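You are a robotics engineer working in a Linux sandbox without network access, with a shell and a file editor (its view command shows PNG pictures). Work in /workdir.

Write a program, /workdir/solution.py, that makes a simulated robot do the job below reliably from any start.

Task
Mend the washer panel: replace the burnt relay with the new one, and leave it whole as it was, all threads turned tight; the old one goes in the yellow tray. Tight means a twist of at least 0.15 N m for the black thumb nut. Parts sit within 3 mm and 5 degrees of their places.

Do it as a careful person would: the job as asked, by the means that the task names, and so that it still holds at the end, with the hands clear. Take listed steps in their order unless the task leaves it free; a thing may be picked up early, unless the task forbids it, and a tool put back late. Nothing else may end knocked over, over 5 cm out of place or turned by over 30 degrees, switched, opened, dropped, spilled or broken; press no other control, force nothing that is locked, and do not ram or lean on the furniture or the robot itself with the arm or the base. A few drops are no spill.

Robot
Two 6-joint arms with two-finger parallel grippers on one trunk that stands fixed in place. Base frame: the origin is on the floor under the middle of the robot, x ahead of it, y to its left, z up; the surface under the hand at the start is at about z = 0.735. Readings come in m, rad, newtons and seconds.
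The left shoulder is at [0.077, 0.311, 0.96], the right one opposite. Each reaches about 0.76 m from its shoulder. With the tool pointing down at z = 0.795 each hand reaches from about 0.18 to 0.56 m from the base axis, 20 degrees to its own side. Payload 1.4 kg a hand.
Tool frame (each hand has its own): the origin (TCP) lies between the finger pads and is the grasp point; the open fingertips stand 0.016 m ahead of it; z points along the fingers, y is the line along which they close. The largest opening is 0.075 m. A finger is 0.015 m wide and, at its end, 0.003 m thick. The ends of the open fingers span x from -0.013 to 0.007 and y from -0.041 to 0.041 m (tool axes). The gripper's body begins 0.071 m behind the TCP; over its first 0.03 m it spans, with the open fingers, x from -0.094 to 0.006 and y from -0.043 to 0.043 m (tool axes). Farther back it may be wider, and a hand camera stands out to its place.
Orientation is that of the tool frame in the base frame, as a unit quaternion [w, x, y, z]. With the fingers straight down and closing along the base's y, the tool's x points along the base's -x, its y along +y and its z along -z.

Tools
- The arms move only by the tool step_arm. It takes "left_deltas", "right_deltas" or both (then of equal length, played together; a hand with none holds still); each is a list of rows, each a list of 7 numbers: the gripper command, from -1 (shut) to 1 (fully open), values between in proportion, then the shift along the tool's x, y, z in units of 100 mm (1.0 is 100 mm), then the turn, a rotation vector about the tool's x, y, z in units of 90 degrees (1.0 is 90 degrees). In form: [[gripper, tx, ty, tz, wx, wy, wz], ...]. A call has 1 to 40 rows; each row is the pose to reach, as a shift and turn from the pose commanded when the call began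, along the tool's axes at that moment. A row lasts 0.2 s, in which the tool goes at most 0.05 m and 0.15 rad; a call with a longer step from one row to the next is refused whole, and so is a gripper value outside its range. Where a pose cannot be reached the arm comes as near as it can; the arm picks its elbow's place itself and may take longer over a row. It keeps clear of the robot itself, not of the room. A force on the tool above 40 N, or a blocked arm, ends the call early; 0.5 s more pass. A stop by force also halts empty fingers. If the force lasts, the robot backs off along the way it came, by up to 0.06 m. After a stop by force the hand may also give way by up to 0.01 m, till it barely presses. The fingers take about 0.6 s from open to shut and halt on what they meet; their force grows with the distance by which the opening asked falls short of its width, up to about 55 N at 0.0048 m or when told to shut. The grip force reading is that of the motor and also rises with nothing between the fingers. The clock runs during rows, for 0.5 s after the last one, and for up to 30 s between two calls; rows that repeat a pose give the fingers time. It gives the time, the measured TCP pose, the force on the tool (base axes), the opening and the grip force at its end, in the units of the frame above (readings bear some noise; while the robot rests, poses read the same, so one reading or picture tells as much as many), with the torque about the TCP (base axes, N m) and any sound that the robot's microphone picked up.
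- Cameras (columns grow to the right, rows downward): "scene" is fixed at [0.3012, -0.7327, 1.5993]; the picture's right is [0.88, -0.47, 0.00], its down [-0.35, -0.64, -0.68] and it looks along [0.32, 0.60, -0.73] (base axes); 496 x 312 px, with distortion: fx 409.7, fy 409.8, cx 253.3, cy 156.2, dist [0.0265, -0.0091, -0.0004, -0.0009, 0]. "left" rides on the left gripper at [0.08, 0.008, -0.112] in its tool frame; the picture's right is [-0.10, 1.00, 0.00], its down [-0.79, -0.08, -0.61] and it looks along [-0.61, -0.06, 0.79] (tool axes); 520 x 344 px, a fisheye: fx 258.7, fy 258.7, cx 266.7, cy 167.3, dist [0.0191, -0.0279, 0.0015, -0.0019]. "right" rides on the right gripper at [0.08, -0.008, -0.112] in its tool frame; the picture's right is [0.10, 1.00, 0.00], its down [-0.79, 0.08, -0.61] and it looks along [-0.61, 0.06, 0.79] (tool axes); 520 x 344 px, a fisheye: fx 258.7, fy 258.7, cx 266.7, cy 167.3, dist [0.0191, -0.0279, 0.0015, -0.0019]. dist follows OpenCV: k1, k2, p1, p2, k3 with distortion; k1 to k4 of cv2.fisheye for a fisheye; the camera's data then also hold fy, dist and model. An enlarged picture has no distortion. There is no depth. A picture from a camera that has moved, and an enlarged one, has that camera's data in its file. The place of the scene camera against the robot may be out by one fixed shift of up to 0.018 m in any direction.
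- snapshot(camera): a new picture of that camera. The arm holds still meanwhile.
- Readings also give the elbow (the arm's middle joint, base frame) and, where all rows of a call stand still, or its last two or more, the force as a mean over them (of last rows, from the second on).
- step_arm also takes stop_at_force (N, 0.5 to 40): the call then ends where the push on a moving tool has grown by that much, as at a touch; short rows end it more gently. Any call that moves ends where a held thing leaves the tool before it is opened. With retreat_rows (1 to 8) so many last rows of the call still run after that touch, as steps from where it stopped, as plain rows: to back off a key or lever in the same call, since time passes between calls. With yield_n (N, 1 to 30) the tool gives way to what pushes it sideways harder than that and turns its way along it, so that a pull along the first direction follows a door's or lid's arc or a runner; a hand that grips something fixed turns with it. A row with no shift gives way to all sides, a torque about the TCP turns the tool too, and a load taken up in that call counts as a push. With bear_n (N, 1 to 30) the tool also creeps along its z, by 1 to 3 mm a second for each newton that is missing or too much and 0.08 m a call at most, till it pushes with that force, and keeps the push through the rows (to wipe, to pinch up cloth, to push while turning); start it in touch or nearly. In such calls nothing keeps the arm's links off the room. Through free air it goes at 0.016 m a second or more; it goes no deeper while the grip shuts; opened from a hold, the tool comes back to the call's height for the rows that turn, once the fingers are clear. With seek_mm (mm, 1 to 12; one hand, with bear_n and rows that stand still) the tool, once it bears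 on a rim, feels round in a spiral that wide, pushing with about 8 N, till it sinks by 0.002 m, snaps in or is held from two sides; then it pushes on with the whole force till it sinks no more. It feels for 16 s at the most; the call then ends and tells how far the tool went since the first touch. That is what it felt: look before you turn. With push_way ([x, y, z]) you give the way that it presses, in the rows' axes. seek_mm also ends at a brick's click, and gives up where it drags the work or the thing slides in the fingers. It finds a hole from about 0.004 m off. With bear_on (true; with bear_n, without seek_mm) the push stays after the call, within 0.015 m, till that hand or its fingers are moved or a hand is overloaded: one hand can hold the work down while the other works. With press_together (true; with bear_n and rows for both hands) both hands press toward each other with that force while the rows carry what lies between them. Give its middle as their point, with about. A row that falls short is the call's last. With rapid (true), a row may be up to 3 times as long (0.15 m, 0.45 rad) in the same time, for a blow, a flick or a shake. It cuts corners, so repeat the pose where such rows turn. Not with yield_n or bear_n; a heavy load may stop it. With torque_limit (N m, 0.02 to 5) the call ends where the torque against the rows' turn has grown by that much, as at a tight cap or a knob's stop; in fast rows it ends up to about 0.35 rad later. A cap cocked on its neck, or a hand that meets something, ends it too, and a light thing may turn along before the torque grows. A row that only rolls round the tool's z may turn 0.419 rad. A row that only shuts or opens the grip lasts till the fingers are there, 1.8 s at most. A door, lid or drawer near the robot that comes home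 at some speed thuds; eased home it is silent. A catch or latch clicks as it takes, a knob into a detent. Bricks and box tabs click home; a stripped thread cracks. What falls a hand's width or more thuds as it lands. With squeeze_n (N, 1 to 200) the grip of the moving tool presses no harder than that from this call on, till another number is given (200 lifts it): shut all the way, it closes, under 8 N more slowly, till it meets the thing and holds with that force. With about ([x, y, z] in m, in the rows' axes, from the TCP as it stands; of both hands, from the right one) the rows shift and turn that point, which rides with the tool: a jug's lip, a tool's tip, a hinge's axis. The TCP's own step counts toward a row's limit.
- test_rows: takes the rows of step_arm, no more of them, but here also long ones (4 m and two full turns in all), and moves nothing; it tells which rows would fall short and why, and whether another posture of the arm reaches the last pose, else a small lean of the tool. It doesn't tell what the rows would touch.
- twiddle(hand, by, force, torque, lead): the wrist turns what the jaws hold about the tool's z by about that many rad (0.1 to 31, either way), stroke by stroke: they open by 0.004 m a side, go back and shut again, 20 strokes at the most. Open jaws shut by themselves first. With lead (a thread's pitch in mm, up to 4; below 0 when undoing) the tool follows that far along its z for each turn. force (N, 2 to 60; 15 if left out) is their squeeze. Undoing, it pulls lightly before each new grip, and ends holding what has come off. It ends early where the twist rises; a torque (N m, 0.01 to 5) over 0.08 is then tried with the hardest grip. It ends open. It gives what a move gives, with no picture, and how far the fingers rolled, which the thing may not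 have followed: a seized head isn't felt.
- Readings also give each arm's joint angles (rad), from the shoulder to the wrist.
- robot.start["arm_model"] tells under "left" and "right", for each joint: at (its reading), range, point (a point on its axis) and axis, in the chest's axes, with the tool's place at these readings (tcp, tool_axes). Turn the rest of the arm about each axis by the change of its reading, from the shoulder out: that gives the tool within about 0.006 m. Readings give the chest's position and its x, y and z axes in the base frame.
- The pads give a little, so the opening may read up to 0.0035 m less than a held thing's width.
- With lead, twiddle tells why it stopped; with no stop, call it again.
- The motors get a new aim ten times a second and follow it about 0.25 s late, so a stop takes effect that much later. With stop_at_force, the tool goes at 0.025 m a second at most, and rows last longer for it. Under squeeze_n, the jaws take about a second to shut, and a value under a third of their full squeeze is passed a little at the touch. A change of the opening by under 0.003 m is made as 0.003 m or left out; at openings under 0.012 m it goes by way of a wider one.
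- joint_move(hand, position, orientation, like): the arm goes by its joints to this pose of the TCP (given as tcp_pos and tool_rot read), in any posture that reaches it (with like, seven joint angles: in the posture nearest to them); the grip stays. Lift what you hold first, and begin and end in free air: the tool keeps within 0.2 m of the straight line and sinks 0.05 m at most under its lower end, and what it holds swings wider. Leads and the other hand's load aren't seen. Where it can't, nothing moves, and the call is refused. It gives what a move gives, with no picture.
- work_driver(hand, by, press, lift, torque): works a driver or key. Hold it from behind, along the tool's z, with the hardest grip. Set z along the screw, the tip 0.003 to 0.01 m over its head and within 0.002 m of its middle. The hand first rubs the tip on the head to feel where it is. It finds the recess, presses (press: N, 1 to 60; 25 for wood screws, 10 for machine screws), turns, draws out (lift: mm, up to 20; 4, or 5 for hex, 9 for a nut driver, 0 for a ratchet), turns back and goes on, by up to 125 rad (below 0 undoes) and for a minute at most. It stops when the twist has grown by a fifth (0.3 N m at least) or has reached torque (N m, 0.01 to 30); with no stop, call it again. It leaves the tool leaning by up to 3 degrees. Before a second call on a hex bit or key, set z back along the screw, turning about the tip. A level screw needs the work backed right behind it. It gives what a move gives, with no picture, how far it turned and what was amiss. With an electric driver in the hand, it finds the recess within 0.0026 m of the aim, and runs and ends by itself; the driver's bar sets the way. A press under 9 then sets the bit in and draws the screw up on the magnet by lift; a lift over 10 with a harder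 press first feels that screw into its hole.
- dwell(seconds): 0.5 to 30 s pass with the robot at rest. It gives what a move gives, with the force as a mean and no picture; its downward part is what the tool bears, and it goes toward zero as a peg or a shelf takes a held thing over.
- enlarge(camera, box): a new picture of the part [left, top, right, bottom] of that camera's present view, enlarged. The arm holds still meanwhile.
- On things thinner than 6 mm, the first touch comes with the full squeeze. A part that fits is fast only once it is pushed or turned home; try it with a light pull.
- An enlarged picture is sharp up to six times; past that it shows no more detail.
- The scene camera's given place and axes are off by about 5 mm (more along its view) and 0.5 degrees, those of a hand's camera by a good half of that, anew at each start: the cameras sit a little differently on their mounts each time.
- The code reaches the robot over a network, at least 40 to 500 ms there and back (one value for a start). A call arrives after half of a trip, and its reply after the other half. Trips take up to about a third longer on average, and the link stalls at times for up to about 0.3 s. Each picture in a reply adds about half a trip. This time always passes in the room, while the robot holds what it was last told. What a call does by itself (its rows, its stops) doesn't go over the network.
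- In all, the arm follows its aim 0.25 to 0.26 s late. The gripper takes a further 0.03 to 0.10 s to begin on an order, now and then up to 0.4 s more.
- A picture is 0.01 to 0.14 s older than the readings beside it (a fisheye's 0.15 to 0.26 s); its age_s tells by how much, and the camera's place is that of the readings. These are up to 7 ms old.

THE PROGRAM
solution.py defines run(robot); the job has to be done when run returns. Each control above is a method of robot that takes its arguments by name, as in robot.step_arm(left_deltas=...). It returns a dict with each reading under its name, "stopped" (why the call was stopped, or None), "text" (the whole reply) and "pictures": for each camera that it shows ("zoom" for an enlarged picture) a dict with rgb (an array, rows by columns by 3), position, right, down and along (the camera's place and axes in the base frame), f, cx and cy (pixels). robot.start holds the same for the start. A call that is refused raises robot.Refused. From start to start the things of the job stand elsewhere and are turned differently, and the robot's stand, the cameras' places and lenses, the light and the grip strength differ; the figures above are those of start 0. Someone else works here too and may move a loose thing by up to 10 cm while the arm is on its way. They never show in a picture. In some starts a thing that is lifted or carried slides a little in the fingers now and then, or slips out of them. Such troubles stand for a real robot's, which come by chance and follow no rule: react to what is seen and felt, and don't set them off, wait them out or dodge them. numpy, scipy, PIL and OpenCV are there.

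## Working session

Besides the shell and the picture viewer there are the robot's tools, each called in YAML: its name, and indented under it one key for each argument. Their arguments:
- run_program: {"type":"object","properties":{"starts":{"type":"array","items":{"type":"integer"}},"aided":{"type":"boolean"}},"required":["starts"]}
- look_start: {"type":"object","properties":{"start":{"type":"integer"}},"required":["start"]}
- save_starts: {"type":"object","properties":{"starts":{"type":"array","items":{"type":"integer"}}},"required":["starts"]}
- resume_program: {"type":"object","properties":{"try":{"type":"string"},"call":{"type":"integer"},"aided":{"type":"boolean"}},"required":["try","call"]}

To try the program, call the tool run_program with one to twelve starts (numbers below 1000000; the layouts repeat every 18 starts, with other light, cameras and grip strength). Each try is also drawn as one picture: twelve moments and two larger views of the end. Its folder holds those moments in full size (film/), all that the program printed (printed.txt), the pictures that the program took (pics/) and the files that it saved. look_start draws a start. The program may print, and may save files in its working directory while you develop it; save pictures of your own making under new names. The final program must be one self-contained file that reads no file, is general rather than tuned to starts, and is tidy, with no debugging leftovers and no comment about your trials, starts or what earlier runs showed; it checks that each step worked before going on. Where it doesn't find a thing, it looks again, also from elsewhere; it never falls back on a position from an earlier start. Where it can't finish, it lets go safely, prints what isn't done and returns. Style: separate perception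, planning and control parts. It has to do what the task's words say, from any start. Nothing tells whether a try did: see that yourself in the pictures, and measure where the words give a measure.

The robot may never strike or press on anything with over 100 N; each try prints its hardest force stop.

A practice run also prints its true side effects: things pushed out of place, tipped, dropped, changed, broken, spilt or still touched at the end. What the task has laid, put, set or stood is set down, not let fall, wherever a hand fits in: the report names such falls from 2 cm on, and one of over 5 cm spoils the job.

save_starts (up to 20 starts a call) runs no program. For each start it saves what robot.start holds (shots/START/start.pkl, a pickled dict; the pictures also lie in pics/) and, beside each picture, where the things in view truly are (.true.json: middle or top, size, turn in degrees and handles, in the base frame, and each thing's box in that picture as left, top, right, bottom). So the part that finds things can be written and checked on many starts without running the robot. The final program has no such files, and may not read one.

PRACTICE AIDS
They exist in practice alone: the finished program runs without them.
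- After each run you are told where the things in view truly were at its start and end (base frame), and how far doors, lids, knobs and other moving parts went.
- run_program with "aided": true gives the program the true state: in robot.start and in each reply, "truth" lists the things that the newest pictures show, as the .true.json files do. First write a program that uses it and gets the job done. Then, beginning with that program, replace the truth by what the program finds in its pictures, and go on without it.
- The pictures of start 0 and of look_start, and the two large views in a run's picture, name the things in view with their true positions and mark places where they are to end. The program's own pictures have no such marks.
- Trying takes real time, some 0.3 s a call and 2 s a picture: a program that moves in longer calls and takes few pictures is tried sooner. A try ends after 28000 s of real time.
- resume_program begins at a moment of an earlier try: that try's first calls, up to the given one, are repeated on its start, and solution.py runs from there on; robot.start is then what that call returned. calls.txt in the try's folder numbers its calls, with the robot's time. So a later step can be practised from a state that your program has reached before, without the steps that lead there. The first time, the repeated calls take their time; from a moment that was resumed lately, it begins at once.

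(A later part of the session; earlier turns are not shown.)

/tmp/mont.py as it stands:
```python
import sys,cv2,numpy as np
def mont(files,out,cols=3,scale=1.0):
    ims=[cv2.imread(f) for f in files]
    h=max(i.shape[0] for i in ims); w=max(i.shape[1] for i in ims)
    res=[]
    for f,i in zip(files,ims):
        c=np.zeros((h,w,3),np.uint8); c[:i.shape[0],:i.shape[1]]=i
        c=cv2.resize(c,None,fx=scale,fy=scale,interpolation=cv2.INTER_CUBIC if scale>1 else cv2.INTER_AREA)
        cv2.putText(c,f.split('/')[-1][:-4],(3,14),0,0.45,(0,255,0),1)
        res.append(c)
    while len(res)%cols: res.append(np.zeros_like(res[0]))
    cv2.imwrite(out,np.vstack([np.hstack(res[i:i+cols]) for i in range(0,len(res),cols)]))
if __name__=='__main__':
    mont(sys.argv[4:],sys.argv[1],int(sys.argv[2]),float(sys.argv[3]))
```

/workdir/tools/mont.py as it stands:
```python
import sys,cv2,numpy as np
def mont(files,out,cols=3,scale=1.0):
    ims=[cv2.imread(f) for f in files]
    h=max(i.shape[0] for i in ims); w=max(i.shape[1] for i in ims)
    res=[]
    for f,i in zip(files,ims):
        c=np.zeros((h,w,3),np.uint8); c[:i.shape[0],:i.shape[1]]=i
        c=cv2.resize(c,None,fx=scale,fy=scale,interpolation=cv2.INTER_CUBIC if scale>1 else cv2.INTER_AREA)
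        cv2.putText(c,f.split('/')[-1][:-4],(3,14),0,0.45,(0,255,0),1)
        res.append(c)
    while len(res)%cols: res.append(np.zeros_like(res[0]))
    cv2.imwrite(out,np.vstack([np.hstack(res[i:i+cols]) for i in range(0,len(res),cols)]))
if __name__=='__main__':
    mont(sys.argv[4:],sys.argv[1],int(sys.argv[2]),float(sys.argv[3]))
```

```bash
cd /workdir; head -c 5000 runs/003_start2/printed.txt; ls runs/003_start2/pics; cat runs/003_start2/calls.txt;  python3 tools/mont.py /tmp/m.png 3 1.0 $(ls runs/003_start2/pics/*.png | tail -6)
```

```text
['Refused', 'start']
0.6335413455963135 dict_keys(['stopped', 'text', 'time_s', 'left_tcp_pos', 'left_tool_rot', 'left_ft_force', 'left_torque', 'left_opening', 'left_finger_force', 'left_joint angles', 'left_elbow', 'right_tcp_pos', 'right_tool_rot', 'right_ft_force', 'right_torque', 'right_opening', 'right_finger_force', 'right_joint angles', 'right_elbow', "right joints allow a turn about the tool's z of", 'chest position', 'chest axes', 'pictures']) <class 'dict'> []
time_s: 1.0
left_tcp_pos: [0.3093, 0.1346, 1.0008]
left_tool_rot: [0.005, 0.002, 1.0, 0.004]
left_ft_force: [-0.5, 0.1, 0.2]
left_torque: [-0.01, 0.02, 0.02]
left_opening: 0.075
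left_finger_force: 0.1
left_joint angles: [0.52, 0.248, 0.0, 1.463, 1.428, 1.583, 0.518]
left_elbow: [0.1329, 0.2581, 1.2159]
right_tcp_pos: [0.3478, -0.1831, 0.9466]
right_tool_rot: [0.0, -0.003, 1.0, 0.005]
right_ft_force: [1.4, -0.1, 1.6]
right_torque: [-0.05, -0.01, -0.01]
right_opening: 0.075
right_finger_force: 0.1
right_joint angles: [0.335, 0.307, 0.0, 1.6, 1.23, 1.56, 0.328]
right_elbow: [0.1541, -0.267, 1.212]
right joints allow a turn about the tool's z of: [1.745, -2.443]
chest position: [-0.0002, 0.0001, 0.9601]
chest axes: [[1.0, 0.0, 0.0], [0.0, 1.0, 0.0], [0.0, 0.0, 1.0]]
0.6936883926391602 []
0.718327522277832 []
0.7281627655029297 []
time_s: 4.8
left_tcp_pos: [0.3093, 0.1346, 1.0008]
left_tool_rot: [0.005, 0.002, 1.0, 0.004]
left_ft_force: [0.1, 0.0, -0.4]
left_mean force: [0.12, 0.05, -0.13]
left_torque: [0.01, 0.0, 0.02]
left_opening: 0.075
left_finger_force: 0.1
left_joint angles: [0.52, 0.248, 0.0, 1.463, 1.428, 1.583, 0.518]
left_elbow: [0.1329, 0.2581, 1.2159]
right_tcp_pos: [0.35, -0.1823, 0.9458]
right_tool_rot: [0.006, -0.003, 1.0, 0.007]
right_ft_force: [2.3, 1.3, 2.0]
right_mean force: [2.14, 0.6, 2.6]
right_torque: [-0.03, 0.07, 0.03]
right_opening: 0.075
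right_finger_force: 0.1
right_joint angles: [0.335, 0.307, 0.0, 1.602, 1.216, 1.56, 0.326]
right_elbow: [0.1541, -0.267, 1.212]
right joints allow a turn about the tool's z of: [1.745, -2.443]
chest position: [-0.0002, 0.0001, 0.9601]
chest axes: [[1.0, 0.0, 0.0], [0.0, 1.0, 0.0], [0.0, 0.0, 1.0]]
0.6805417537689209 dict_keys(['stopped', 'text', 'time_s', 'left_tcp_pos', 'left_tool_rot', 'left_ft_force', 'left_mean force', 'left_torque', 'left_opening', 'left_finger_force', 'left_joint angles', 'left_elbow', 'right_tcp_pos', 'right_tool_rot', 'right_ft_force', 'right_mean force', 'right_torque', 'right_opening', 'right_finger_force', 'right_joint angles', 'right_elbow', 'chest position', 'chest axes', 'pictures'])
time_s: 6.0
left_tcp_pos: [0.3093, 0.1346, 1.0008]
left_tool_rot: [0.005, 0.002, 1.0, 0.004]
left_ft_force: [-0.3, 0.3, 0.2]
left_mean force: [-0.04, 0.02, -0.2]
left_torque: [0.01, -0.01, 0.0]
left_opening: 0.075
left_finger_force: 0.0
left_joint angles: [0.52, 0.248, 0.0, 1.463, 1.428, 1.583, 0.518]
left_elbow: [0.1329, 0.2581, 1.2159]
right_tcp_pos: [0.3499, -0.1823, 0.9457]
right_tool_rot: [0.005, -0.003, 1.0, 0.007]
right_ft_force: [2.2, 0.6, 3.1]
right_mean force: [2.01, 0.67, 2.3]
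right_torque: [-0.01, 0.09, -0.01]
right_opening: 0.075
right_finger_force: 0.0
right_joint angles: [0.335, 0.307, 0.0, 1.604, 1.216, 1.56, 0.326]
right_elbow: [0.1541, -0.267, 1.212]
chest position: [-0.0002, 0.0001, 0.9601]
chest axes: [[1.0, 0.0, 0.0], [0.0, 1.0, 0.0], [0.0, 0.0, 1.0]]
0.6481149196624756 dict_keys(['stopped', 'text', 'taken', 'pictures'])
taken
0.5524446964263916 dict_keys(['stopped', 'text', '3.83 times; it has an f, cx and cy of its own', 'pictures'])
3.83 times; it has an f, cx and cy of its own
{'position': array([ 0.269 , -0.1925,  1.0562]), 'right': array([-0.1039,  0.9945,  0.0135]), 'down': array([0.7803, 0.0731, 0.6212]), 'along': array([ 0.6168,  0.0752, -0.7835]), 'f': 991.4, 'cx': 267.1, 'cy': 357.9, 'age_s': 0.195} (520, 520, 3)
0.5442445278167725 dict_keys(['stopped', 'text', '1.07 times; it has an f, cx and cy of its own', 'pictures'])
1.07 times; it has an f, cx and cy of its own
{'position': array([ 0.269 , -0.1925,  1.0562]), 'right': array([-0.1039,  0.9945,  0.0135]), 'down': array([0.7803, 0.0731, 0.6212]), 'along': array([ 0.6167,  0.0751, -0.7836]), 'f': 275.8, 'cx': 591.2, 'cy': 591.2, 'age_s': 0.202} (520, 520, 3)
{'position': array([ 0.269 , -0.1925,  1.0562]), 'right': array([-0.1039,  0.9945,  0.0135]), 'down': array([0.7804, 0.0731, 0.6211]), 'along': array([ 0.6166,  0.0751, -0.7836]), 'f': 335.0, 'cx': 274.6, 'cy': 281.0, 'age_s': 0.196} (520, 520, 3)
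{'stopped': None, 'text': 'right hand would fall short: row 2, 3 (row 2: joint 4 at its end (1 is at the shoulder); short by 0.023 m and 0.0 rad; no clear posture reaches the last pose from here; it does with the tool turned by [0.367, -0.367, 0.0] rad about the base axes)', 'right hand would fall short': 'row 2, 3 (row 2: joint 4 at its end (1 is at the shoulder); short by 0.023 m and 0.0 rad; no clear posture reaches the last pose from here; it does with the tool turned by [0.367, -0.367, 0.0]000_left.json
000_left.png
000_right.json
000_right.png
000_scene.json
000_scene.png
007_right.json
007_right.png
008_zoom.json
008_zoom.png
009_zoom.json
009_zoom.png
010_zoom.json
010_zoom.png
1 1.0 s step_arm
2 2.3 s step_arm
3 3.6 s step_arm
4 4.8 s step_arm
5 6.0 s dwell
6 6.2 s snapshot
7 6.4 s enlarge
8 6.7 s enlarge
9 7.0 s enlarge
10 7.2 s test_rows
```

View /tmp/m.png

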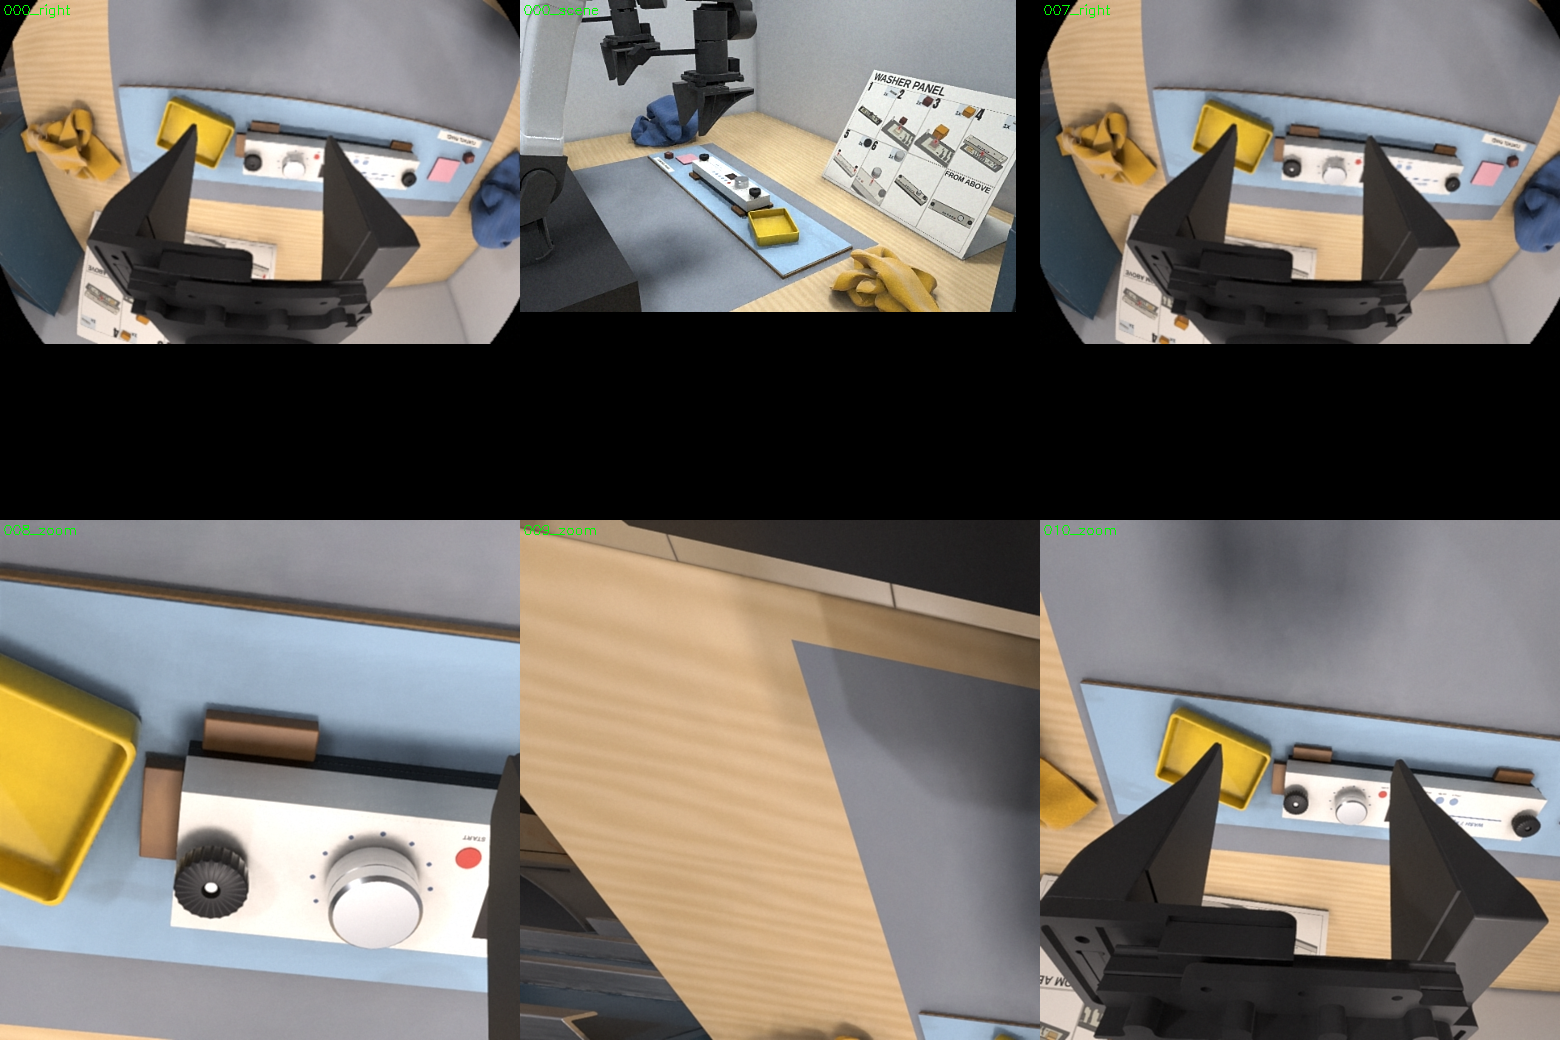

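```bash
cd /workdir; mkdir -p dev; cat > dev/kin.py <<'E'
import numpy as np
from scipy.spatial.transform import Rotation
JOINTS=[0,1,3,4,5,6]
def rotm(v): return Rotation.from_rotvec(v).as_matrix()
def rotv(R): return Rotation.from_matrix(R).as_rotvec()
def pose(R=None,t=None):
    T=np.eye(4)
    if R is not None: T[:3,:3]=R
    if t is not None: T[:3,3]=t
    return T
def inv(T): return pose(T[:3,:3].T,-T[:3,:3].T@T[:3,3])
def qpose(p,q): return pose(Rotation.from_quat([q[1],q[2],q[3],q[0]]).as_matrix(),p)
DOWN=np.diag([-1.,1,-1])
class Chain:
    def __init__(s,start,hand):
        m=start['arm_model'][hand]
        chest=np.array(start['chest position'])
        s.at=np.array(m['at'])[JOINTS]; s.lim=np.array(m['range'])[JOINTS]
        s.pt=np.array(m['point'])[JOINTS]+chest
        a=np.array(m['axis'])[JOINTS]; s.ax=a/np.linalg.norm(a,axis=1)[:,None]
        s.K=[np.array([[0,-v[2],v[1]],[v[2],0,-v[0]],[-v[1],v[0],0]]) for v in s.ax]
        u,_,vt=np.linalg.svd(np.array(m['tool_axes']).T)
        s.T0=pose(u@vt,np.array(m['tcp'])+chest)
    def fk(s,q,jac=False):
        R=np.eye(3);t=np.zeros(3);P=[];A=[]
        for i in range(6):
            P.append(R@s.pt[i]+t);A.append(R@s.ax[i])
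            d=q[i]-s.at[i];K=s.K[i]
            Ri=np.eye(3)+np.sin(d)*K+(1-np.cos(d))*K@K
            t=t+R@(s.pt[i]-Ri@s.pt[i]);R=R@Ri
        T=pose(R,t)@s.T0
        if not jac: return T
        P=np.array(P);A=np.array(A)
        return T,np.vstack([np.cross(A,T[:3,3]-P).T,A.T])
    def ik(s,T,q,n=30):
        q=np.array(q,float)
        for _ in range(n):
            F,J=s.fk(q,True)
            e=np.r_[T[:3,3]-F[:3,3],rotv(T[:3,:3]@F[:3,:3].T)]
            if np.abs(e).max()<1e-6: break
            d=np.linalg.solve(J.T@J+1e-6*np.eye(6),J.T@e)
            q=q+d*min(1,0.4/np.abs(d).max())
        return q,np.abs(e).max()
E
cat > solution.py <<'E'
import sys,os,pickle,time
sys.path.insert(0,'/workdir/dev')
from kin import *
def run(robot):
    print(os.getcwd())
    h='right'
    ch=Chain(robot.start,h)
    def meas(r): return qpose(r[h+'_tcp_pos'],r[h+'_tool_rot'])
    cmd=meas(robot.start); log=[]
    def go(Ts,tag,g=1):
        nonlocal cmd
        rows=[]
        for T in Ts:
            D=inv(cmd)@T
            rows.append([g]+list(D[:3,3]*10)+list(rotv(D[:3,:3])/(np.pi/2)))
        r=robot.step_arm(right_deltas=[[float(x) for x in w] for w in rows])
        cmd=Ts[-1]
        log.append((tag,cmd,{k:v for k,v in r.items() if k!='pictures'}))
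        return r
    def dwell(t):
        r=robot.dwell(seconds=t); log.append(('dwell',cmd,{k:v for k,v in r.items() if k!='pictures'}))
    T=pose(rotm([0,0,0.3])@DOWN,[0.45,-0.15,0.86])
    q0=np.array(robot.start[h+'_joint angles'])[JOINTS]
    q1,_=ch.ik(T,q0)
    go([ch.fk(q0+(q1-q0)*k/10) for k in range(1,11)],'go')
    for i in range(3): dwell(1)
    for sg in (1,-1,-1,1):
        for i in range(8):
            q1=q1+sg*0.004*np.array([1,1,-1,1,1,1])
            go([ch.fk(q1)],'step')
        dwell(1);dwell(2)
    rng=np.random.default_rng(0)
    for i in range(15):
        q=q1+rng.normal(size=6)*0.03
        go([ch.fk(q)]*2,'rand');dwell(1)
    for i in range(3):
        go([ch.fk(q1+0.03*(1-k/12)*(-1)**k*np.array([.7,.7,-1,1.5,1.5,1.5])) for k in range(13)],'dither');dwell(1)
    pickle.dump((log,{k:v for k,v in robot.start.items() if k!='pictures'}),open('log.pkl','wb'))
E
```

```text
(no output)
```

run_program:
  starts: [2,1]

```text
start 2: the program crashed; ended at 59 s after 49 calls; force stops 0; side effects: none; picture: runs/004_start2/film.png
truly, at the start (base frame, m): white fascia middle [0.48, -0.065, 0.768], turned -90.0 degrees; new relay middle [0.441, 0.206, 0.752], turned 112.0 degrees; black thumb nut middle [0.48, 0.057, 0.787], turned -90.0 degrees; black thumb nut middle [0.48, -0.187, 0.787], turned -90.0 degrees; programme knob middle [0.48, -0.131, 0.789], turned -90.0 degrees; scrap top [0.464, -0.276, 0.748], turned 70.0 degrees; yellow tray middle [0.464, -0.276, 0.755], turned 70.0 degrees; control panel housing middle [0.48, -0.065, 0.768], turned -90.0 degrees; panel kit board middle [0.48, -0.065, 0.743], turned -90.0 degrees; blue t-shirt middle [0.526, 0.417, 0.781], its own corners (two of the hem, then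 the upper outer ends) [[0.569, 0.515, 0.737], [0.55, 0.483, 0.736], [0.486, 0.514, 0.766], [0.5, 0.513, 0.739]], the middle of its top edge [0.505, 0.358, 0.814], 12% lying open; yellow towel middle [0.509, -0.537, 0.759], its own corners [[0.527, -0.453, 0.738], [0.583, -0.543, 0.74], [0.541, -0.687, 0.748], [0.532, -0.472, 0.775]], 24% lying open
truly, at the end (base frame, m): white fascia middle [0.48, -0.065, 0.768], turned -90.0 degrees; new relay middle [0.441, 0.206, 0.752], turned 112.0 degrees; black thumb nut middle [0.48, 0.057, 0.787], turned -90.0 degrees; black thumb nut middle [0.48, -0.187, 0.787], turned -90.0 degrees; programme knob middle [0.48, -0.131, 0.789], turned -90.0 degrees; scrap top [0.464, -0.276, 0.748], turned 70.0 degrees; control panel housing middle [0.48, -0.065, 0.768], turned -90.0 degrees; panel kit board middle [0.48, -0.065, 0.743], turned -90.0 degrees; yellow tray middle [0.464, -0.276, 0.755], turned 70.0 degrees; control panel leaflet middle [0.805, -0.332, 0.868], turned -95.0 degrees; yellow towel middle [0.509, -0.537, 0.759], its own corners [[0.527, -0.453, 0.738], [0.583, -0.543, 0.74], [0.541, -0.687, 0.748], [0.532, -0.472, 0.775]], 24% lying open; blue t-shirt middle [0.526, 0.417, 0.781], its own corners (two of the hem, then the upper outer ends) [[0.569, 0.515, 0.737], [0.55, 0.483, 0.736], [0.486, 0.514, 0.766], [0.5, 0.513, 0.739]], the middle of its top edge [0.505, 0.358, 0.814], 12% lying open
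/workdir/runs/004_start2
Traceback (most recent call last):
  File "solution.py", line 35, in run
    go([ch.fk(q)]*2,'rand');dwell(1)
    ~~^^^^^^^^^^^^^^^^^^^^^
  File "solution.py", line 16, in go
    r=robot.step_arm(right_deltas=[[float(x) for x in w] for w in rows])
Refused: row 1 steps farther than a row can; nothing moved

start 1: the program crashed; ended at 57 s after 49 calls; force stops 0; side effects: none; picture: runs/004_start1/film.png
truly, at the start (base frame, m): white fascia middle [0.53, 0.085, 0.768], turned -90.0 degrees; new relay middle [0.477, 0.386, 0.752], turned -54.0 degrees; black thumb nut middle [0.53, 0.207, 0.787], turned -90.0 degrees; black thumb nut middle [0.53, -0.037, 0.787], turned -90.0 degrees; programme knob middle [0.53, 0.019, 0.789], turned -90.0 degrees; scrap top [0.53, -0.17, 0.748], turned -90.0 degrees; yellow tray middle [0.53, -0.17, 0.755], turned -90.0 degrees; control panel housing middle [0.53, 0.085, 0.768], turned -90.0 degrees; panel kit board middle [0.53, 0.085, 0.743], turned -90.0 degrees; yellow towel middle [0.559, -0.387, 0.759], its own corners [[0.577, -0.303, 0.738], [0.633, -0.393, 0.74], [0.591, -0.537, 0.748], [0.582, -0.322, 0.775]], 24% lying open; blue t-shirt middle [0.576, 0.567, 0.781], its own corners (two of the hem, then the upper outer ends) [[0.619, 0.665, 0.737], [0.6, 0.633, 0.736], [0.536, 0.664, 0.766], [0.55, 0.663, 0.739]], the middle of its top edge [0.555, 0.508, 0.814], 12% lying open
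truly, at the end (base frame, m): white fascia middle [0.53, 0.085, 0.768], turned -90.0 degrees; new relay middle [0.477, 0.386, 0.752], turned -54.0 degrees; black thumb nut middle [0.53, 0.207, 0.787], turned -90.0 degrees; black thumb nut middle [0.53, -0.037, 0.787], turned -90.0 degrees; programme knob middle [0.53, 0.019, 0.789], turned -90.0 degrees; scrap top [0.53, -0.17, 0.748], turned -90.0 degrees; yellow tray middle [0.53, -0.17, 0.755], turned -90.0 degrees; control panel housing middle [0.53, 0.085, 0.768], turned -90.0 degrees; panel kit board middle [0.53, 0.085, 0.743], turned -90.0 degrees; yellow towel middle [0.559, -0.387, 0.759], its own corners [[0.577, -0.303, 0.738], [0.633, -0.393, 0.74], [0.591, -0.537, 0.748], [0.582, -0.322, 0.775]], 24% lying open; control panel leaflet middle [0.814, -0.166, 0.868], turned -103.0 degrees; blue t-shirt middle [0.576, 0.567, 0.781], its own corners (two of the hem, then the upper outer ends) [[0.619, 0.665, 0.737], [0.6, 0.633, 0.736], [0.536, 0.664, 0.766], [0.55, 0.663, 0.739]], the middle of its top edge [0.555, 0.508, 0.814], 12% lying open
/workdir/runs/004_start1
Traceback (most recent call last):
  File "solution.py", line 35, in run
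    go([ch.fk(q)]*2,'rand');dwell(1)
    ~~^^^^^^^^^^^^^^^^^^^^^
  File "solution.py", line 16, in go
    r=robot.step_arm(right_deltas=[[float(x) for x in w] for w in rows])
Refused: row 1 steps farther than a row can; nothing moved
```

```bash
cd /workdir; python3 - <<'E'
s=open('solution.py').read()
s=s.replace("go([ch.fk(q)]*2,'rand');dwell(1)","go([ch.fk(qp+(q-qp)*k/3) for k in (1,2,3)],'rand');dwell(1);qp=q")
s=s.replace("rng=np.random.default_rng(0)","rng=np.random.default_rng(0);qp=q1")
s=s.replace("    for i in range(3):\n        go([ch.fk(q1+0.03*(1-k/12)","    go([ch.fk(qp+(q1-qp)*k/3) for k in (1,2,3)],'rand')\n    for i in range(3):\n        go([ch.fk(q1+0.02*(-1)**i*(1-k/12)")
open('solution.py','w').write(s)
E
```

```text
(no output)
```

run_program:
  starts: [2]

```text
start 2: the program ran to its end; ended at 113 s after 81 calls; force stops 0; side effects: none; picture: runs/005_start2/film.png
truly, at the start (base frame, m): white fascia middle [0.48, -0.065, 0.768], turned -90.0 degrees; new relay middle [0.441, 0.206, 0.752], turned 112.0 degrees; black thumb nut middle [0.48, 0.057, 0.787], turned -90.0 degrees; black thumb nut middle [0.48, -0.187, 0.787], turned -90.0 degrees; programme knob middle [0.48, -0.131, 0.789], turned -90.0 degrees; scrap top [0.464, -0.276, 0.748], turned 70.0 degrees; yellow tray middle [0.464, -0.276, 0.755], turned 70.0 degrees; control panel housing middle [0.48, -0.065, 0.768], turned -90.0 degrees; panel kit board middle [0.48, -0.065, 0.743], turned -90.0 degrees; blue t-shirt middle [0.526, 0.417, 0.781], its own corners (two of the hem, then the upper outer ends) [[0.569, 0.515, 0.737], [0.55, 0.483, 0.736], [0.486, 0.514, 0.766], [0.5, 0.513, 0.739]], the middle of its top edge [0.505, 0.358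, 0.814], 12% lying open; yellow towel middle [0.509, -0.537, 0.759], its own corners [[0.527, -0.453, 0.738], [0.583, -0.543, 0.74], [0.541, -0.687, 0.748], [0.532, -0.472, 0.775]], 24% lying open
truly, at the end (base frame, m): white fascia middle [0.48, -0.065, 0.768], turned -90.0 degrees; new relay middle [0.441, 0.206, 0.752], turned 112.0 degrees; black thumb nut middle [0.48, 0.057, 0.787], turned -90.0 degrees; black thumb nut middle [0.48, -0.187, 0.787], turned -90.0 degrees; programme knob middle [0.48, -0.131, 0.789], turned -90.0 degrees; scrap top [0.464, -0.276, 0.748], turned 70.0 degrees; control panel housing middle [0.48, -0.065, 0.768], turned -90.0 degrees; panel kit board middle [0.48, -0.065, 0.743], turned -90.0 degrees; yellow tray middle [0.464, -0.276, 0.755], turned 70.0 degrees; control panel leaflet middle [0.805, -0.332, 0.868], turned -95.0 degrees; yellow towel middle [0.509, -0.537, 0.759], its own corners [[0.527, -0.453, 0.738], [0.583, -0.543, 0.74], [0.541, -0.687, 0.748], [0.532, -0.472, 0.775]], 24% lying open; blue t-shirt middle [0.526, 0.417, 0.781], its own corners (two of the hem, then the upper outer ends) [[0.569, 0.515, 0.737], [0.55, 0.483, 0.736], [0.486, 0.514, 0.766], [0.5, 0.513, 0.739]], the middle of its top edge [0.505, 0.358, 0.814], 12% lying open
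/workdir/runs/005_start2
```

```bash
cd /workdir; cat > /tmp/an.py <<'E'
import sys,pickle
sys.path.insert(0,'/workdir/dev')
from kin import *
np.set_printoptions(precision=1,suppress=True,linewidth=170,floatmode='fixed')
log,start=pickle.load(open(sys.argv[1],'rb'))
ch=Chain(start,'right')
qc0=None
for tag,cmd,r in log:
    qm=np.array(r['right_joint angles'])[JOINTS]
    qc,_=ch.ik(cmd,qm)
    if qc0 is None: qc0=qc;print(qc*1000)
    print(f"{tag:6s}",(qc-qc0)*1000,(qm-qc)*1000,(np.array(r['right_tcp_pos'])-cmd[:3,3])*1000,np.array(r['right_ft_force']))
E
python3 /tmp/an.py runs/005_start2/log.pkl
```

```text
[ 360.5  819.2 1151.6 1170.9 1570.9   60.4]
go     [0.0 0.0 0.0 0.0 0.0 0.0] [ -4.5 -23.2  24.4   9.1  -6.9  21.6] [-6.0 -1.8  4.7] [-9.9 -5.7 -1.6]
dwell  [ 0.0 -0.0  0.0 -0.0 -0.0  0.0] [ -4.5 -20.2  14.4   9.1  -6.9  11.6] [-3.3 -1.6  5.4] [-9.3 -4.6  0.0]
dwell  [ 0.0 -0.0  0.0 -0.0 -0.0  0.0] [ -2.5 -20.2  14.4   9.1  -6.9  11.6] [-3.2 -1.5  5.5] [-9.7 -3.7 -0.9]
dwell  [ 0.0 -0.0  0.0 -0.0 -0.0  0.0] [ -2.5 -20.2  12.4   9.1  -6.9  11.6] [-3.1 -1.4  5.5] [-8.7 -4.0 -0.5]
step   [ 4.0  4.0 -4.0  4.0  4.0  4.0] [ -6.5 -24.2  16.4   5.1  -8.9   7.6] [-2.4 -2.2  6.1] [-8.3 -4.6 -0.2]
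step   [ 8.0  8.0 -8.0  8.0  8.0  8.0] [ -5.5 -28.2  20.4   1.1 -12.9   3.6] [-2.6 -1.6  6.4] [-9.5 -3.9 -1.0]
step   [ 12.0  12.0 -12.0  12.0  12.0  12.0] [ -5.5 -26.2  21.4  -2.9  -9.9  -0.4] [-2.4 -1.8  5.7] [-10.2  -5.0  -0.1]
step   [ 16.0  16.0 -16.0  16.0  16.0  16.0] [ -4.5 -29.2  25.4  -4.9  -8.9  -3.4] [-2.0 -1.7  5.9] [-10.2  -4.6  -1.0]
step   [ 20.0  20.0 -20.0  20.0  20.0  20.0] [ -6.5 -20.2  13.4  -5.9 -10.9  -7.4] [ 0.6 -1.4  5.1] [-10.2  -4.9  -0.4]
step   [ 24.0  24.0 -24.0  24.0  24.0  24.0] [ -9.5 -24.2  17.4  -7.9 -14.9 -11.4] [ 0.8 -1.5  5.7] [-5.8 -3.4  0.7]
step   [ 28.0  28.0 -28.0  28.0  28.0  28.0] [ -6.5 -23.2  14.4  -6.9 -15.9 -15.4] [-0.0 -1.0  5.6] [-8.8 -4.6 -0.1]
step   [ 32.0  32.0 -32.0  32.0  32.0  32.0] [ -5.5 -25.2  18.4  -8.9 -10.9  -8.4] [ 0.0 -0.7  5.9] [-9.7 -4.6 -1.3]
dwell  [ 32.0  32.0 -32.0  32.0  32.0  32.0] [ -3.5 -25.2  18.4  -8.9  -7.9  -8.4] [ 0.2 -0.8  5.9] [-9.9 -3.7 -0.3]
dwell  [ 32.0  32.0 -32.0  32.0  32.0  32.0] [ -3.5 -25.2  16.4  -8.9  -7.9  -6.4] [ 0.3 -0.6  5.9] [-7.8 -3.6 -1.7]
step   [ 28.0  28.0 -28.0  28.0  28.0  28.0] [  0.5 -20.2  12.4  -4.9  -3.9  -4.4] [-0.4  0.3  5.0] [-10.0  -5.5  -1.3]
step   [ 24.0  24.0 -24.0  24.0  24.0  24.0] [  2.5 -16.2   8.4  -2.9  -1.9  -0.4] [-0.9  1.0  4.1] [-5.5 -2.3  0.6]
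step   [ 20.0  20.0 -20.0  20.0  20.0  20.0] [  3.5 -12.2   2.4   5.1   2.1   3.6] [-0.9  1.0  4.3] [-10.8  -3.9  -1.0]
step   [ 16.0  16.0 -16.0  16.0  16.0  16.0] [ 5.5 -8.2 -4.6  7.1  5.1  7.6] [0.1 2.0 4.4] [-1.3 -0.4  0.1]
step   [ 12.0  12.0 -12.0  12.0  12.0  12.0] [ 9.5 -4.2 -8.6 11.1  9.1  9.6] [-0.4  2.8  3.8] [1.0 1.5 1.4]
step   [ 8.0  8.0 -8.0  8.0  8.0  8.0] [ 10.5  -0.2 -10.6  10.1  11.1  13.6] [-0.2  2.7  2.4] [5.1 3.2 2.4]
step   [ 4.0  4.0 -4.0  4.0  4.0  4.0] [12.5  3.8 -7.6  7.1 13.1 14.6] [-0.8  3.4  0.4] [5.1 3.4 0.8]
step   [ 0.0 -0.0  0.0 -0.0 -0.0  0.0] [ 13.5   7.8 -10.6   9.1  16.1  12.6] [-0.9  2.9 -0.6] [2.6 2.6 1.6]
dwell  [ 0.0 -0.0  0.0 -0.0 -0.0  0.0] [ 11.5   7.8 -10.6   9.1  16.1  12.6] [-0.7  2.4 -0.6] [4.9 2.5 1.2]
dwell  [ 0.0 -0.0  0.0 -0.0 -0.0  0.0] [ 11.5   7.8 -10.6   9.1  16.1  12.6] [-0.7  2.4 -0.7] [4.5 3.1 0.9]
step   [-4.0 -4.0  4.0 -4.0 -4.0 -4.0] [ 10.5  11.8 -12.6   9.1  13.1  16.6] [-0.6  2.1 -2.0] [ 5.6  3.1 -0.1]
step   [-8.0 -8.0  8.0 -8.0 -8.0 -8.0] [  8.5  14.8 -16.6  13.1  10.1  13.6] [-1.0  2.2 -2.1] [6.7 2.8 1.1]
step   [-12.0 -12.0  12.0 -12.0 -12.0 -12.0] [  9.5  18.8 -20.6  17.1  14.1  12.6] [-1.3  1.9 -2.9] [2.1 2.2 0.7]
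step   [-16.0 -16.0  16.0 -16.0 -16.0 -16.0] [  9.5  22.8 -10.6   9.1  12.1   9.6] [-2.0  2.1 -6.6] [ 8.9  3.2 -0.3]
step   [-20.0 -20.0  20.0 -20.0 -20.0 -20.0] [  8.5  26.8 -14.6  13.1  11.1  11.6] [-2.3  1.6 -7.2] [7.9 3.7 0.3]
step   [-24.0 -24.0  24.0 -24.0 -24.0 -24.0] [ 9.5 28.8 -4.6  5.1 13.1 10.6] [ -3.4   0.7 -10.3] [ 9.9  4.4 -1.2]
step   [-28.0 -28.0  28.0 -28.0 -28.0 -28.0] [11.5 30.8 -6.6  5.1 16.1 11.6] [ -3.1   1.9 -10.6] [10.1  5.2 -0.3]
step   [-32.0 -32.0  32.0 -32.0 -32.0 -32.0] [  8.5  32.8 -10.6   9.1  11.1  13.6] [ -3.2   1.0 -11.0] [ 5.3  2.1 -0.8]
dwell  [-32.0 -32.0  32.0 -32.0 -32.0 -32.0] [  8.5  32.8 -10.6   9.1   9.1  13.6] [ -3.2   1.0 -10.9] [ 5.9  2.7 -0.2]
dwell  [-32.0 -32.0  32.0 -32.0 -32.0 -32.0] [  6.5  32.8 -10.6   9.1   9.1  13.6] [ -3.1   0.9 -10.7] [ 5.8  3.1 -1.1]
step   [-28.0 -28.0  28.0 -28.0 -28.0 -28.0] [ 2.5 28.8 -6.6  5.1  5.1  9.6] [ -2.4  -0.1 -10.0] [ 7.5  3.6 -0.1]
step   [-24.0 -24.0  24.0 -24.0 -24.0 -24.0] [ 2.5 24.8 -2.6  1.1  3.1  5.6] [-2.1 -0.1 -9.6] [ 7.0  2.7 -0.3]
step   [-20.0 -20.0  20.0 -20.0 -20.0 -20.0] [-0.5 20.8  1.4 -2.9 -0.9  1.6] [-1.7 -0.6 -9.0] [ 7.9  1.9 -1.4]
step   [-16.0 -16.0  16.0 -16.0 -16.0 -16.0] [-2.5 16.8  7.4 -6.9 -4.9 -0.4] [-1.6 -1.3 -8.2] [ 4.4  1.0 -2.3]
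step   [-12.0 -12.0  12.0 -12.0 -12.0 -12.0] [-6.5 12.8 11.4 -8.9 -8.9 -4.4] [-1.1 -2.2 -7.6] [ 1.6  0.1 -1.8]
step   [-8.0 -8.0  8.0 -8.0 -8.0 -8.0] [-5.5  8.8 15.4 -8.9 -9.9 -8.4] [-2.1 -1.8 -6.9] [-3.1 -2.6 -2.7]
step   [-4.0 -4.0  4.0 -4.0 -4.0 -4.0] [ -3.5   4.8  15.4  -7.9  -9.9 -11.4] [-2.3 -1.9 -5.4] [-4.7 -3.0 -2.2]
step   [ 0.0 -0.0  0.0 -0.0 -0.0 -0.0] [ -6.5   0.8  17.4  -9.9 -11.9 -13.4] [-2.2 -2.1 -4.6] [-4.2 -1.9 -2.1]
dwell  [ 0.0 -0.0  0.0 -0.0 -0.0  0.0] [ -4.5   0.8  17.4  -9.9 -11.9 -13.4] [-2.1 -1.8 -4.5] [-4.8 -2.6 -1.9]
dwell  [ 0.0 -0.0  0.0 -0.0 -0.0  0.0] [ -4.5   0.8  17.4  -9.9 -11.9 -13.4] [-1.9 -1.6 -4.3] [-4.2 -1.8 -1.8]
rand   [  3.8  -4.0  19.2   3.1 -16.1  10.8] [ -4.2   4.8  -2.8  -6.0   2.2 -13.3] [ 2.8 -1.9 -1.8] [ 2.4  0.0 -0.7]
dwell  [  3.8  -4.0  19.2   3.1 -16.1  10.8] [ -4.2   4.8  -1.8  -6.0   2.2 -13.3] [ 2.7 -1.7 -1.8] [ 2.4 -0.8  0.8]
rand   [ 39.1  28.4 -21.1 -38.0 -18.7   1.2] [ -5.6 -27.6  19.5  12.1   2.8  -2.7] [-4.1 -4.6  7.2] [-10.2  -4.6   0.5]
dwell  [ 39.1  28.4 -21.1 -38.0 -18.7   1.2] [ -3.6 -23.6  17.5  12.1   2.8  -2.7] [-3.7 -4.3  6.2] [-10.0  -4.1  -0.3]
rand   [-69.8  -6.6 -37.4 -22.0 -16.3  -9.5] [ 4.3  9.4  2.8 -0.9  2.5  5.1] [-1.3  0.8 -4.5] [-4.9 -1.2 -2.0]
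dwell  [-69.8  -6.6 -37.4 -22.0 -16.3  -9.5] [2.3 9.4 0.8 3.1 2.5 5.1] [-1.9  0.1 -4.2] [-5.7 -1.5 -1.9]
rand   [ 12.3  31.3  -3.9  41.0 -20.0  10.5] [ -2.8 -26.4  -6.7 -12.9   4.1 -12.0] [ 8.0 -0.1 10.6] [-0.9 -0.7  2.2]
dwell  [ 12.3  31.3  -3.9  41.0 -20.0  10.5] [ -2.8 -24.4  -6.7  -7.9   4.1 -12.0] [ 6.7 -0.3 10.0] [-3.0 -1.5  1.9]
rand   [ 27.1   2.8 -22.3 -27.7 -13.7   6.6] [-5.6  4.0 10.7 20.8 -0.1 -8.0] [-6.4 -5.4 -2.6] [-6.8 -3.2 -1.6]
dwell  [ 27.1   2.8 -22.3 -27.7 -13.7   6.6] [-5.6  4.0  8.7 17.8 -0.1 -8.0] [-5.1 -4.6 -2.4] [-5.4 -3.4 -2.0]
rand   [-30.3  -6.3  -4.8  16.2   6.4  10.7] [  2.8  11.1 -10.8 -11.1 -13.3 -12.1] [ 3.2  4.3 -3.2] [4.9 2.2 0.7]
dwell  [-30.3  -6.3  -4.8  16.2   6.4  10.7] [  2.8  11.1  -8.8  -9.1 -11.3 -12.1] [ 2.5  3.8 -3.1] [6.4 2.7 0.6]
rand   [-19.6  -3.9  23.5  44.8 -37.8  45.4] [ -1.9  10.7 -18.1  -7.7  14.9 -12.9] [ 6.7 -1.6 -0.9] [5.9 2.0 0.6]
dwell  [-19.6  -3.9  23.5  44.8 -37.8  45.4] [ -1.9   8.7 -18.1  -4.7  11.9  -9.9] [ 6.0 -1.2 -0.9] [5.3 2.4 0.5]
rand   [40.4 23.4  7.9 -9.4 43.7 58.8] [ -4.9 -16.6  -0.5  14.5 -17.6 -11.2] [-1.2 -0.4  7.6] [-3.0 -1.7  0.8]
dwell  [40.4 23.4  7.9 -9.4 43.7 58.8] [ -4.9 -16.6  -0.5   7.5  -8.6  -9.2] [ 0.8 -0.6  7.0] [-0.2 -0.7  1.0]
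rand   [ 54.0  39.5  10.7 -36.3  -0.1  19.7] [ -6.5 -24.6  -3.3  12.4  10.3  13.9] [ 2.4 -3.2 11.0] [-2.6 -1.8  1.7]
dwell  [ 54.0  39.5  10.7 -36.3  -0.1  19.7] [ -6.5 -24.6  -3.3  10.4   7.3  10.9] [ 2.7 -2.6 10.2] [-2.4 -1.5  1.9]
rand   [-38.7  11.9  12.9  20.9 -35.5 -19.9] [ 4.2  3.0 -5.5 -8.8 14.7 13.4] [ 3.3  1.1 -0.9] [0.7 0.4 0.6]
dwell  [-38.7  11.9  12.9  20.9 -35.5 -19.9] [ 4.2  2.0 -5.5 -6.8  9.7 10.4] [ 2.5  0.8 -0.6] [ 1.2  0.5 -0.1]
rand   [-13.1 -35.1  52.2 -14.9   9.9  -7.8] [ -7.4  34.9 -16.7  15.0 -14.7  -0.7] [-2.0 -0.9 -9.3] [ 9.9  3.0 -0.3]
dwell  [-13.1 -35.1  52.2 -14.9   9.9  -7.8] [ -5.4  32.9 -16.7  13.0 -11.7  -0.7] [-1.2 -1.1 -8.8] [ 9.2  3.3 -0.3]
rand   [ 47.5  39.6  19.0 -66.1   1.6  20.5] [ -3.0 -25.8  19.4  12.2  -1.4 -12.9] [-4.6 -4.2  7.0] [-9.6 -5.0 -0.5]
dwell  [ 47.5  39.6  19.0 -66.1   1.6  20.5] [ -3.0 -22.8  18.4  10.2  -1.4  -8.9] [-4.2 -3.5  5.5] [-9.1 -4.6 -0.3]
rand   [ 30.1 -18.5  54.7 -39.6 -19.8  28.1] [  7.4  28.4  -9.2  -9.3  15.0 -11.5] [ 1.7  0.9 -9.9] [ 8.8  4.3 -0.1]
dwell  [ 30.1 -18.5  54.7 -39.6 -19.8  28.1] [  7.4  28.4  -9.2  -7.3   9.0 -11.5] [ 1.0  1.1 -9.7] [ 7.4  3.9 -0.6]
rand   [  1.5  60.1   5.7 -19.0 -11.3 -32.7] [  5.1 -29.2  25.8 -13.9   2.5  16.3] [-1.4  2.0  5.8] [-10.4  -3.1  -1.5]
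dwell  [  1.5  60.1   5.7 -19.0 -11.3 -32.7] [  5.1 -26.2  24.8 -11.9   2.5  10.3] [-1.4  1.4  4.7] [-9.2 -2.5 -0.6]
rand   [-38.3  18.9  17.4  38.8 -22.6  50.7] [  9.9  13.9  11.0 -12.7  11.8 -20.1] [-1.7  0.1 -7.9] [-2.0 -0.3 -2.2]
dwell  [-38.3  18.9  17.4  38.8 -22.6  50.7] [  7.9  13.9   9.0  -6.7  10.8 -15.1] [-2.7 -0.3 -7.4] [-2.2  0.7 -2.2]
rand   [-0.0 -0.0  0.0 -0.0  0.0 -0.0] [-0.5 30.8 10.4 16.1 -6.9 18.6] [ -9.9  -2.2 -13.5] [-0.6  0.2 -2.0]
dither [-0.0 -0.0  0.0 -0.0 -0.0 -0.0] [-0.5 25.8  7.4  4.1  2.1  5.6] [ -5.2  -2.3 -11.6] [ 6.6  1.8 -2.9]
dwell  [-0.0 -0.0  0.0 -0.0 -0.0 -0.0] [-0.5 23.8  7.4  4.1  2.1  5.6] [ -5.0  -2.2 -11.1] [ 6.0  1.3 -1.7]
dither [ 0.0 -0.0  0.0 -0.0 -0.0  0.0] [-0.5 21.8  7.4 -1.9 -1.9  0.6] [ -3.9  -1.5 -10.6] [-1.8 -1.4 -2.8]
dwell  [ 0.0 -0.0  0.0 -0.0 -0.0  0.0] [-0.5 21.8  7.4 -1.9 -1.9  0.6] [ -3.8  -1.4 -10.4] [-1.4 -0.5 -1.3]
dither [ 0.0 -0.0  0.0 -0.0 -0.0  0.0] [ 0.5 20.8  5.4 -1.9  2.1  0.6] [ -3.0  -1.6 -10.1] [ 6.2  2.4 -1.0]
dwell  [ 0.0 -0.0  0.0 -0.0 -0.0  0.0] [ 0.5 20.8  5.4 -1.9  2.1  0.6] [ -3.0  -1.5 -10.0] [ 6.5  0.9 -0.7]
```

```bash
cd /workdir; cat > /tmp/an2.py <<'E'
import sys,pickle
sys.path.insert(0,'/workdir/dev')
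from kin import *
np.set_printoptions(precision=3,suppress=True,linewidth=170,floatmode='fixed')
log,start=pickle.load(open(sys.argv[1],'rb'))
ch=Chain(start,'right')
E=[];TAU=[];D=[]
for tag,cmd,r in log:
    qm=np.array(r['right_joint angles'])[JOINTS]
    qc,_=ch.ik(cmd,qm)
    T,J=ch.fk(qm,True)
    D.append(np.r_[(T[:3,3]-r['right_tcp_pos'])*1000])
    if tag!='dwell': continue
    tau=J.T@np.r_[r['right_mean force'],r['right_torque']]
    E.append(qm-qc);TAU.append(tau)
E=np.array(E);TAU=np.array(TAU)
print(np.mean(D,0),np.std(D,0))
for j in range(6):
    A=np.c_[E[:,j],np.ones(len(E))]
    c=np.linalg.lstsq(A,TAU[:,j],rcond=None)[0]
    print(j,c,np.std(A@c-TAU[:,j]),np.std(TAU[:,j]))
import matplotlib
E
python3 /tmp/an2.py runs/005_start2/log.pkl; python3 -c "
import cv2,scipy,numpy,PIL;print(cv2.__version__,scipy.__version__,numpy.__version__,PIL.__version__)"
```

```text
[-0.191  0.105  0.132] [0.259 0.295 0.255]
0 [35.445 -0.059] 0.09343310417065935 0.21115029266541885
1 [-22.384   0.381] 0.7574781126992516 0.8827620154413732
2 [141.385   0.055] 1.0059462288745606 1.9982141778384248
3 [7.611 0.325] 1.6435413878836949 1.6449384421332836
4 [-1.142  0.032] 0.06865386660428306 0.06933715089906158
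5 [ 7.229 -0.010] 0.04764607684910295 0.08865702400032165
4.12.0 1.16.1 2.3.5 12.3.0Traceback (most recent call last):
  File "/tmp/an2.py", line 22, in <module>
    import matplotlib
ModuleNotFoundError: No module named 'matplotlib'
```

```bash
cd /workdir; cat > /tmp/an2.py <<'E'
import sys,pickle
sys.path.insert(0,'/workdir/dev')
from kin import *
np.set_printoptions(precision=3,suppress=True,linewidth=170,floatmode='fixed')
log,start=pickle.load(open(sys.argv[1],'rb'))
ch=Chain(start,'right')
E=[];W=[];TAU=[]
for tag,cmd,r in log:
    qm=np.array(r['right_joint angles'])[JOINTS]
    qc,_=ch.ik(cmd,qm)
    T,J=ch.fk(qm,True)
    if tag!='dwell': continue
    E.append(qm-qc);W.append(np.r_[r['right_mean force'],r['right_torque']]); TAU.append(J.T@W[-1])
E=np.array(E);W=np.array(W);TAU=np.array(TAU)
A=np.c_[E,np.ones(len(E))]
for j in range(6):
    c=np.linalg.lstsq(A,W[:,j],rcond=None)[0]
    print(j,c,np.std(A@c-W[:,j]),np.std(W[:,j]))
print(J); print(np.linalg.inv(J).T); print(np.linalg.pinv(J[:3]).T)
E
python3 /tmp/an2.py runs/005_start2/log.pkl
```

```text
0 [ -49.584  170.768 -280.726  -89.745    1.873    2.923   -0.342] 2.14425699961645 6.364277310402955
1 [  90.940   64.688 -110.159  -42.275   -7.883   19.214   -0.319] 0.7841532360131132 2.7376523787668687
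2 [ 13.716 -55.254 -93.808   2.516  -1.191   1.983  -0.222] 0.4509945978254139 1.1102301290083545
3 [ 0.034 -0.127  0.090 -1.761 -4.803 -1.235  0.001] 0.014129981552892941 0.05580243730799296
4 [-0.988  0.083  0.231  4.134 -1.849  0.593 -0.006] 0.034314092342374494 0.05465054913547129
5 [ 2.203 -0.400 -0.055  1.475 -0.572 -6.822 -0.003] 0.021856787356113058 0.06624819114484809
[[-0.149 -0.102 -0.267 -0.224  0.059 -0.013]
 [ 0.387 -0.039 -0.101 -0.085 -0.156  0.042]
 [ 0.000 -0.395 -0.198  0.050 -0.002 -0.000]
 [ 0.000 -0.353 -0.353 -0.353 -0.935 -0.022]
 [ 0.000  0.936  0.936  0.936 -0.353 -0.011]
 [ 1.000  0.000 -0.000 -0.000  0.024 -1.000]]
[[-0.764  4.387 -7.865  3.476  0.019 -0.763]
 [ 2.022  1.658 -2.973  1.319 -0.049  2.021]
 [-0.000 -0.882 -2.453  3.335  0.000 -0.000]
 [-0.334 -0.410  0.673 -0.617 -0.927 -0.357]
 [-0.126  1.091 -1.765  1.609 -0.350 -0.135]
 [ 0.104  0.010 -0.018  0.006  0.022 -0.896]]
[[-0.729  0.552 -1.652 -2.184  0.293 -0.052]
 [ 1.924  0.216 -0.631 -0.837 -0.771  0.213]
 [-0.003 -2.262 -0.216  1.294 -0.010 -0.013]]
```

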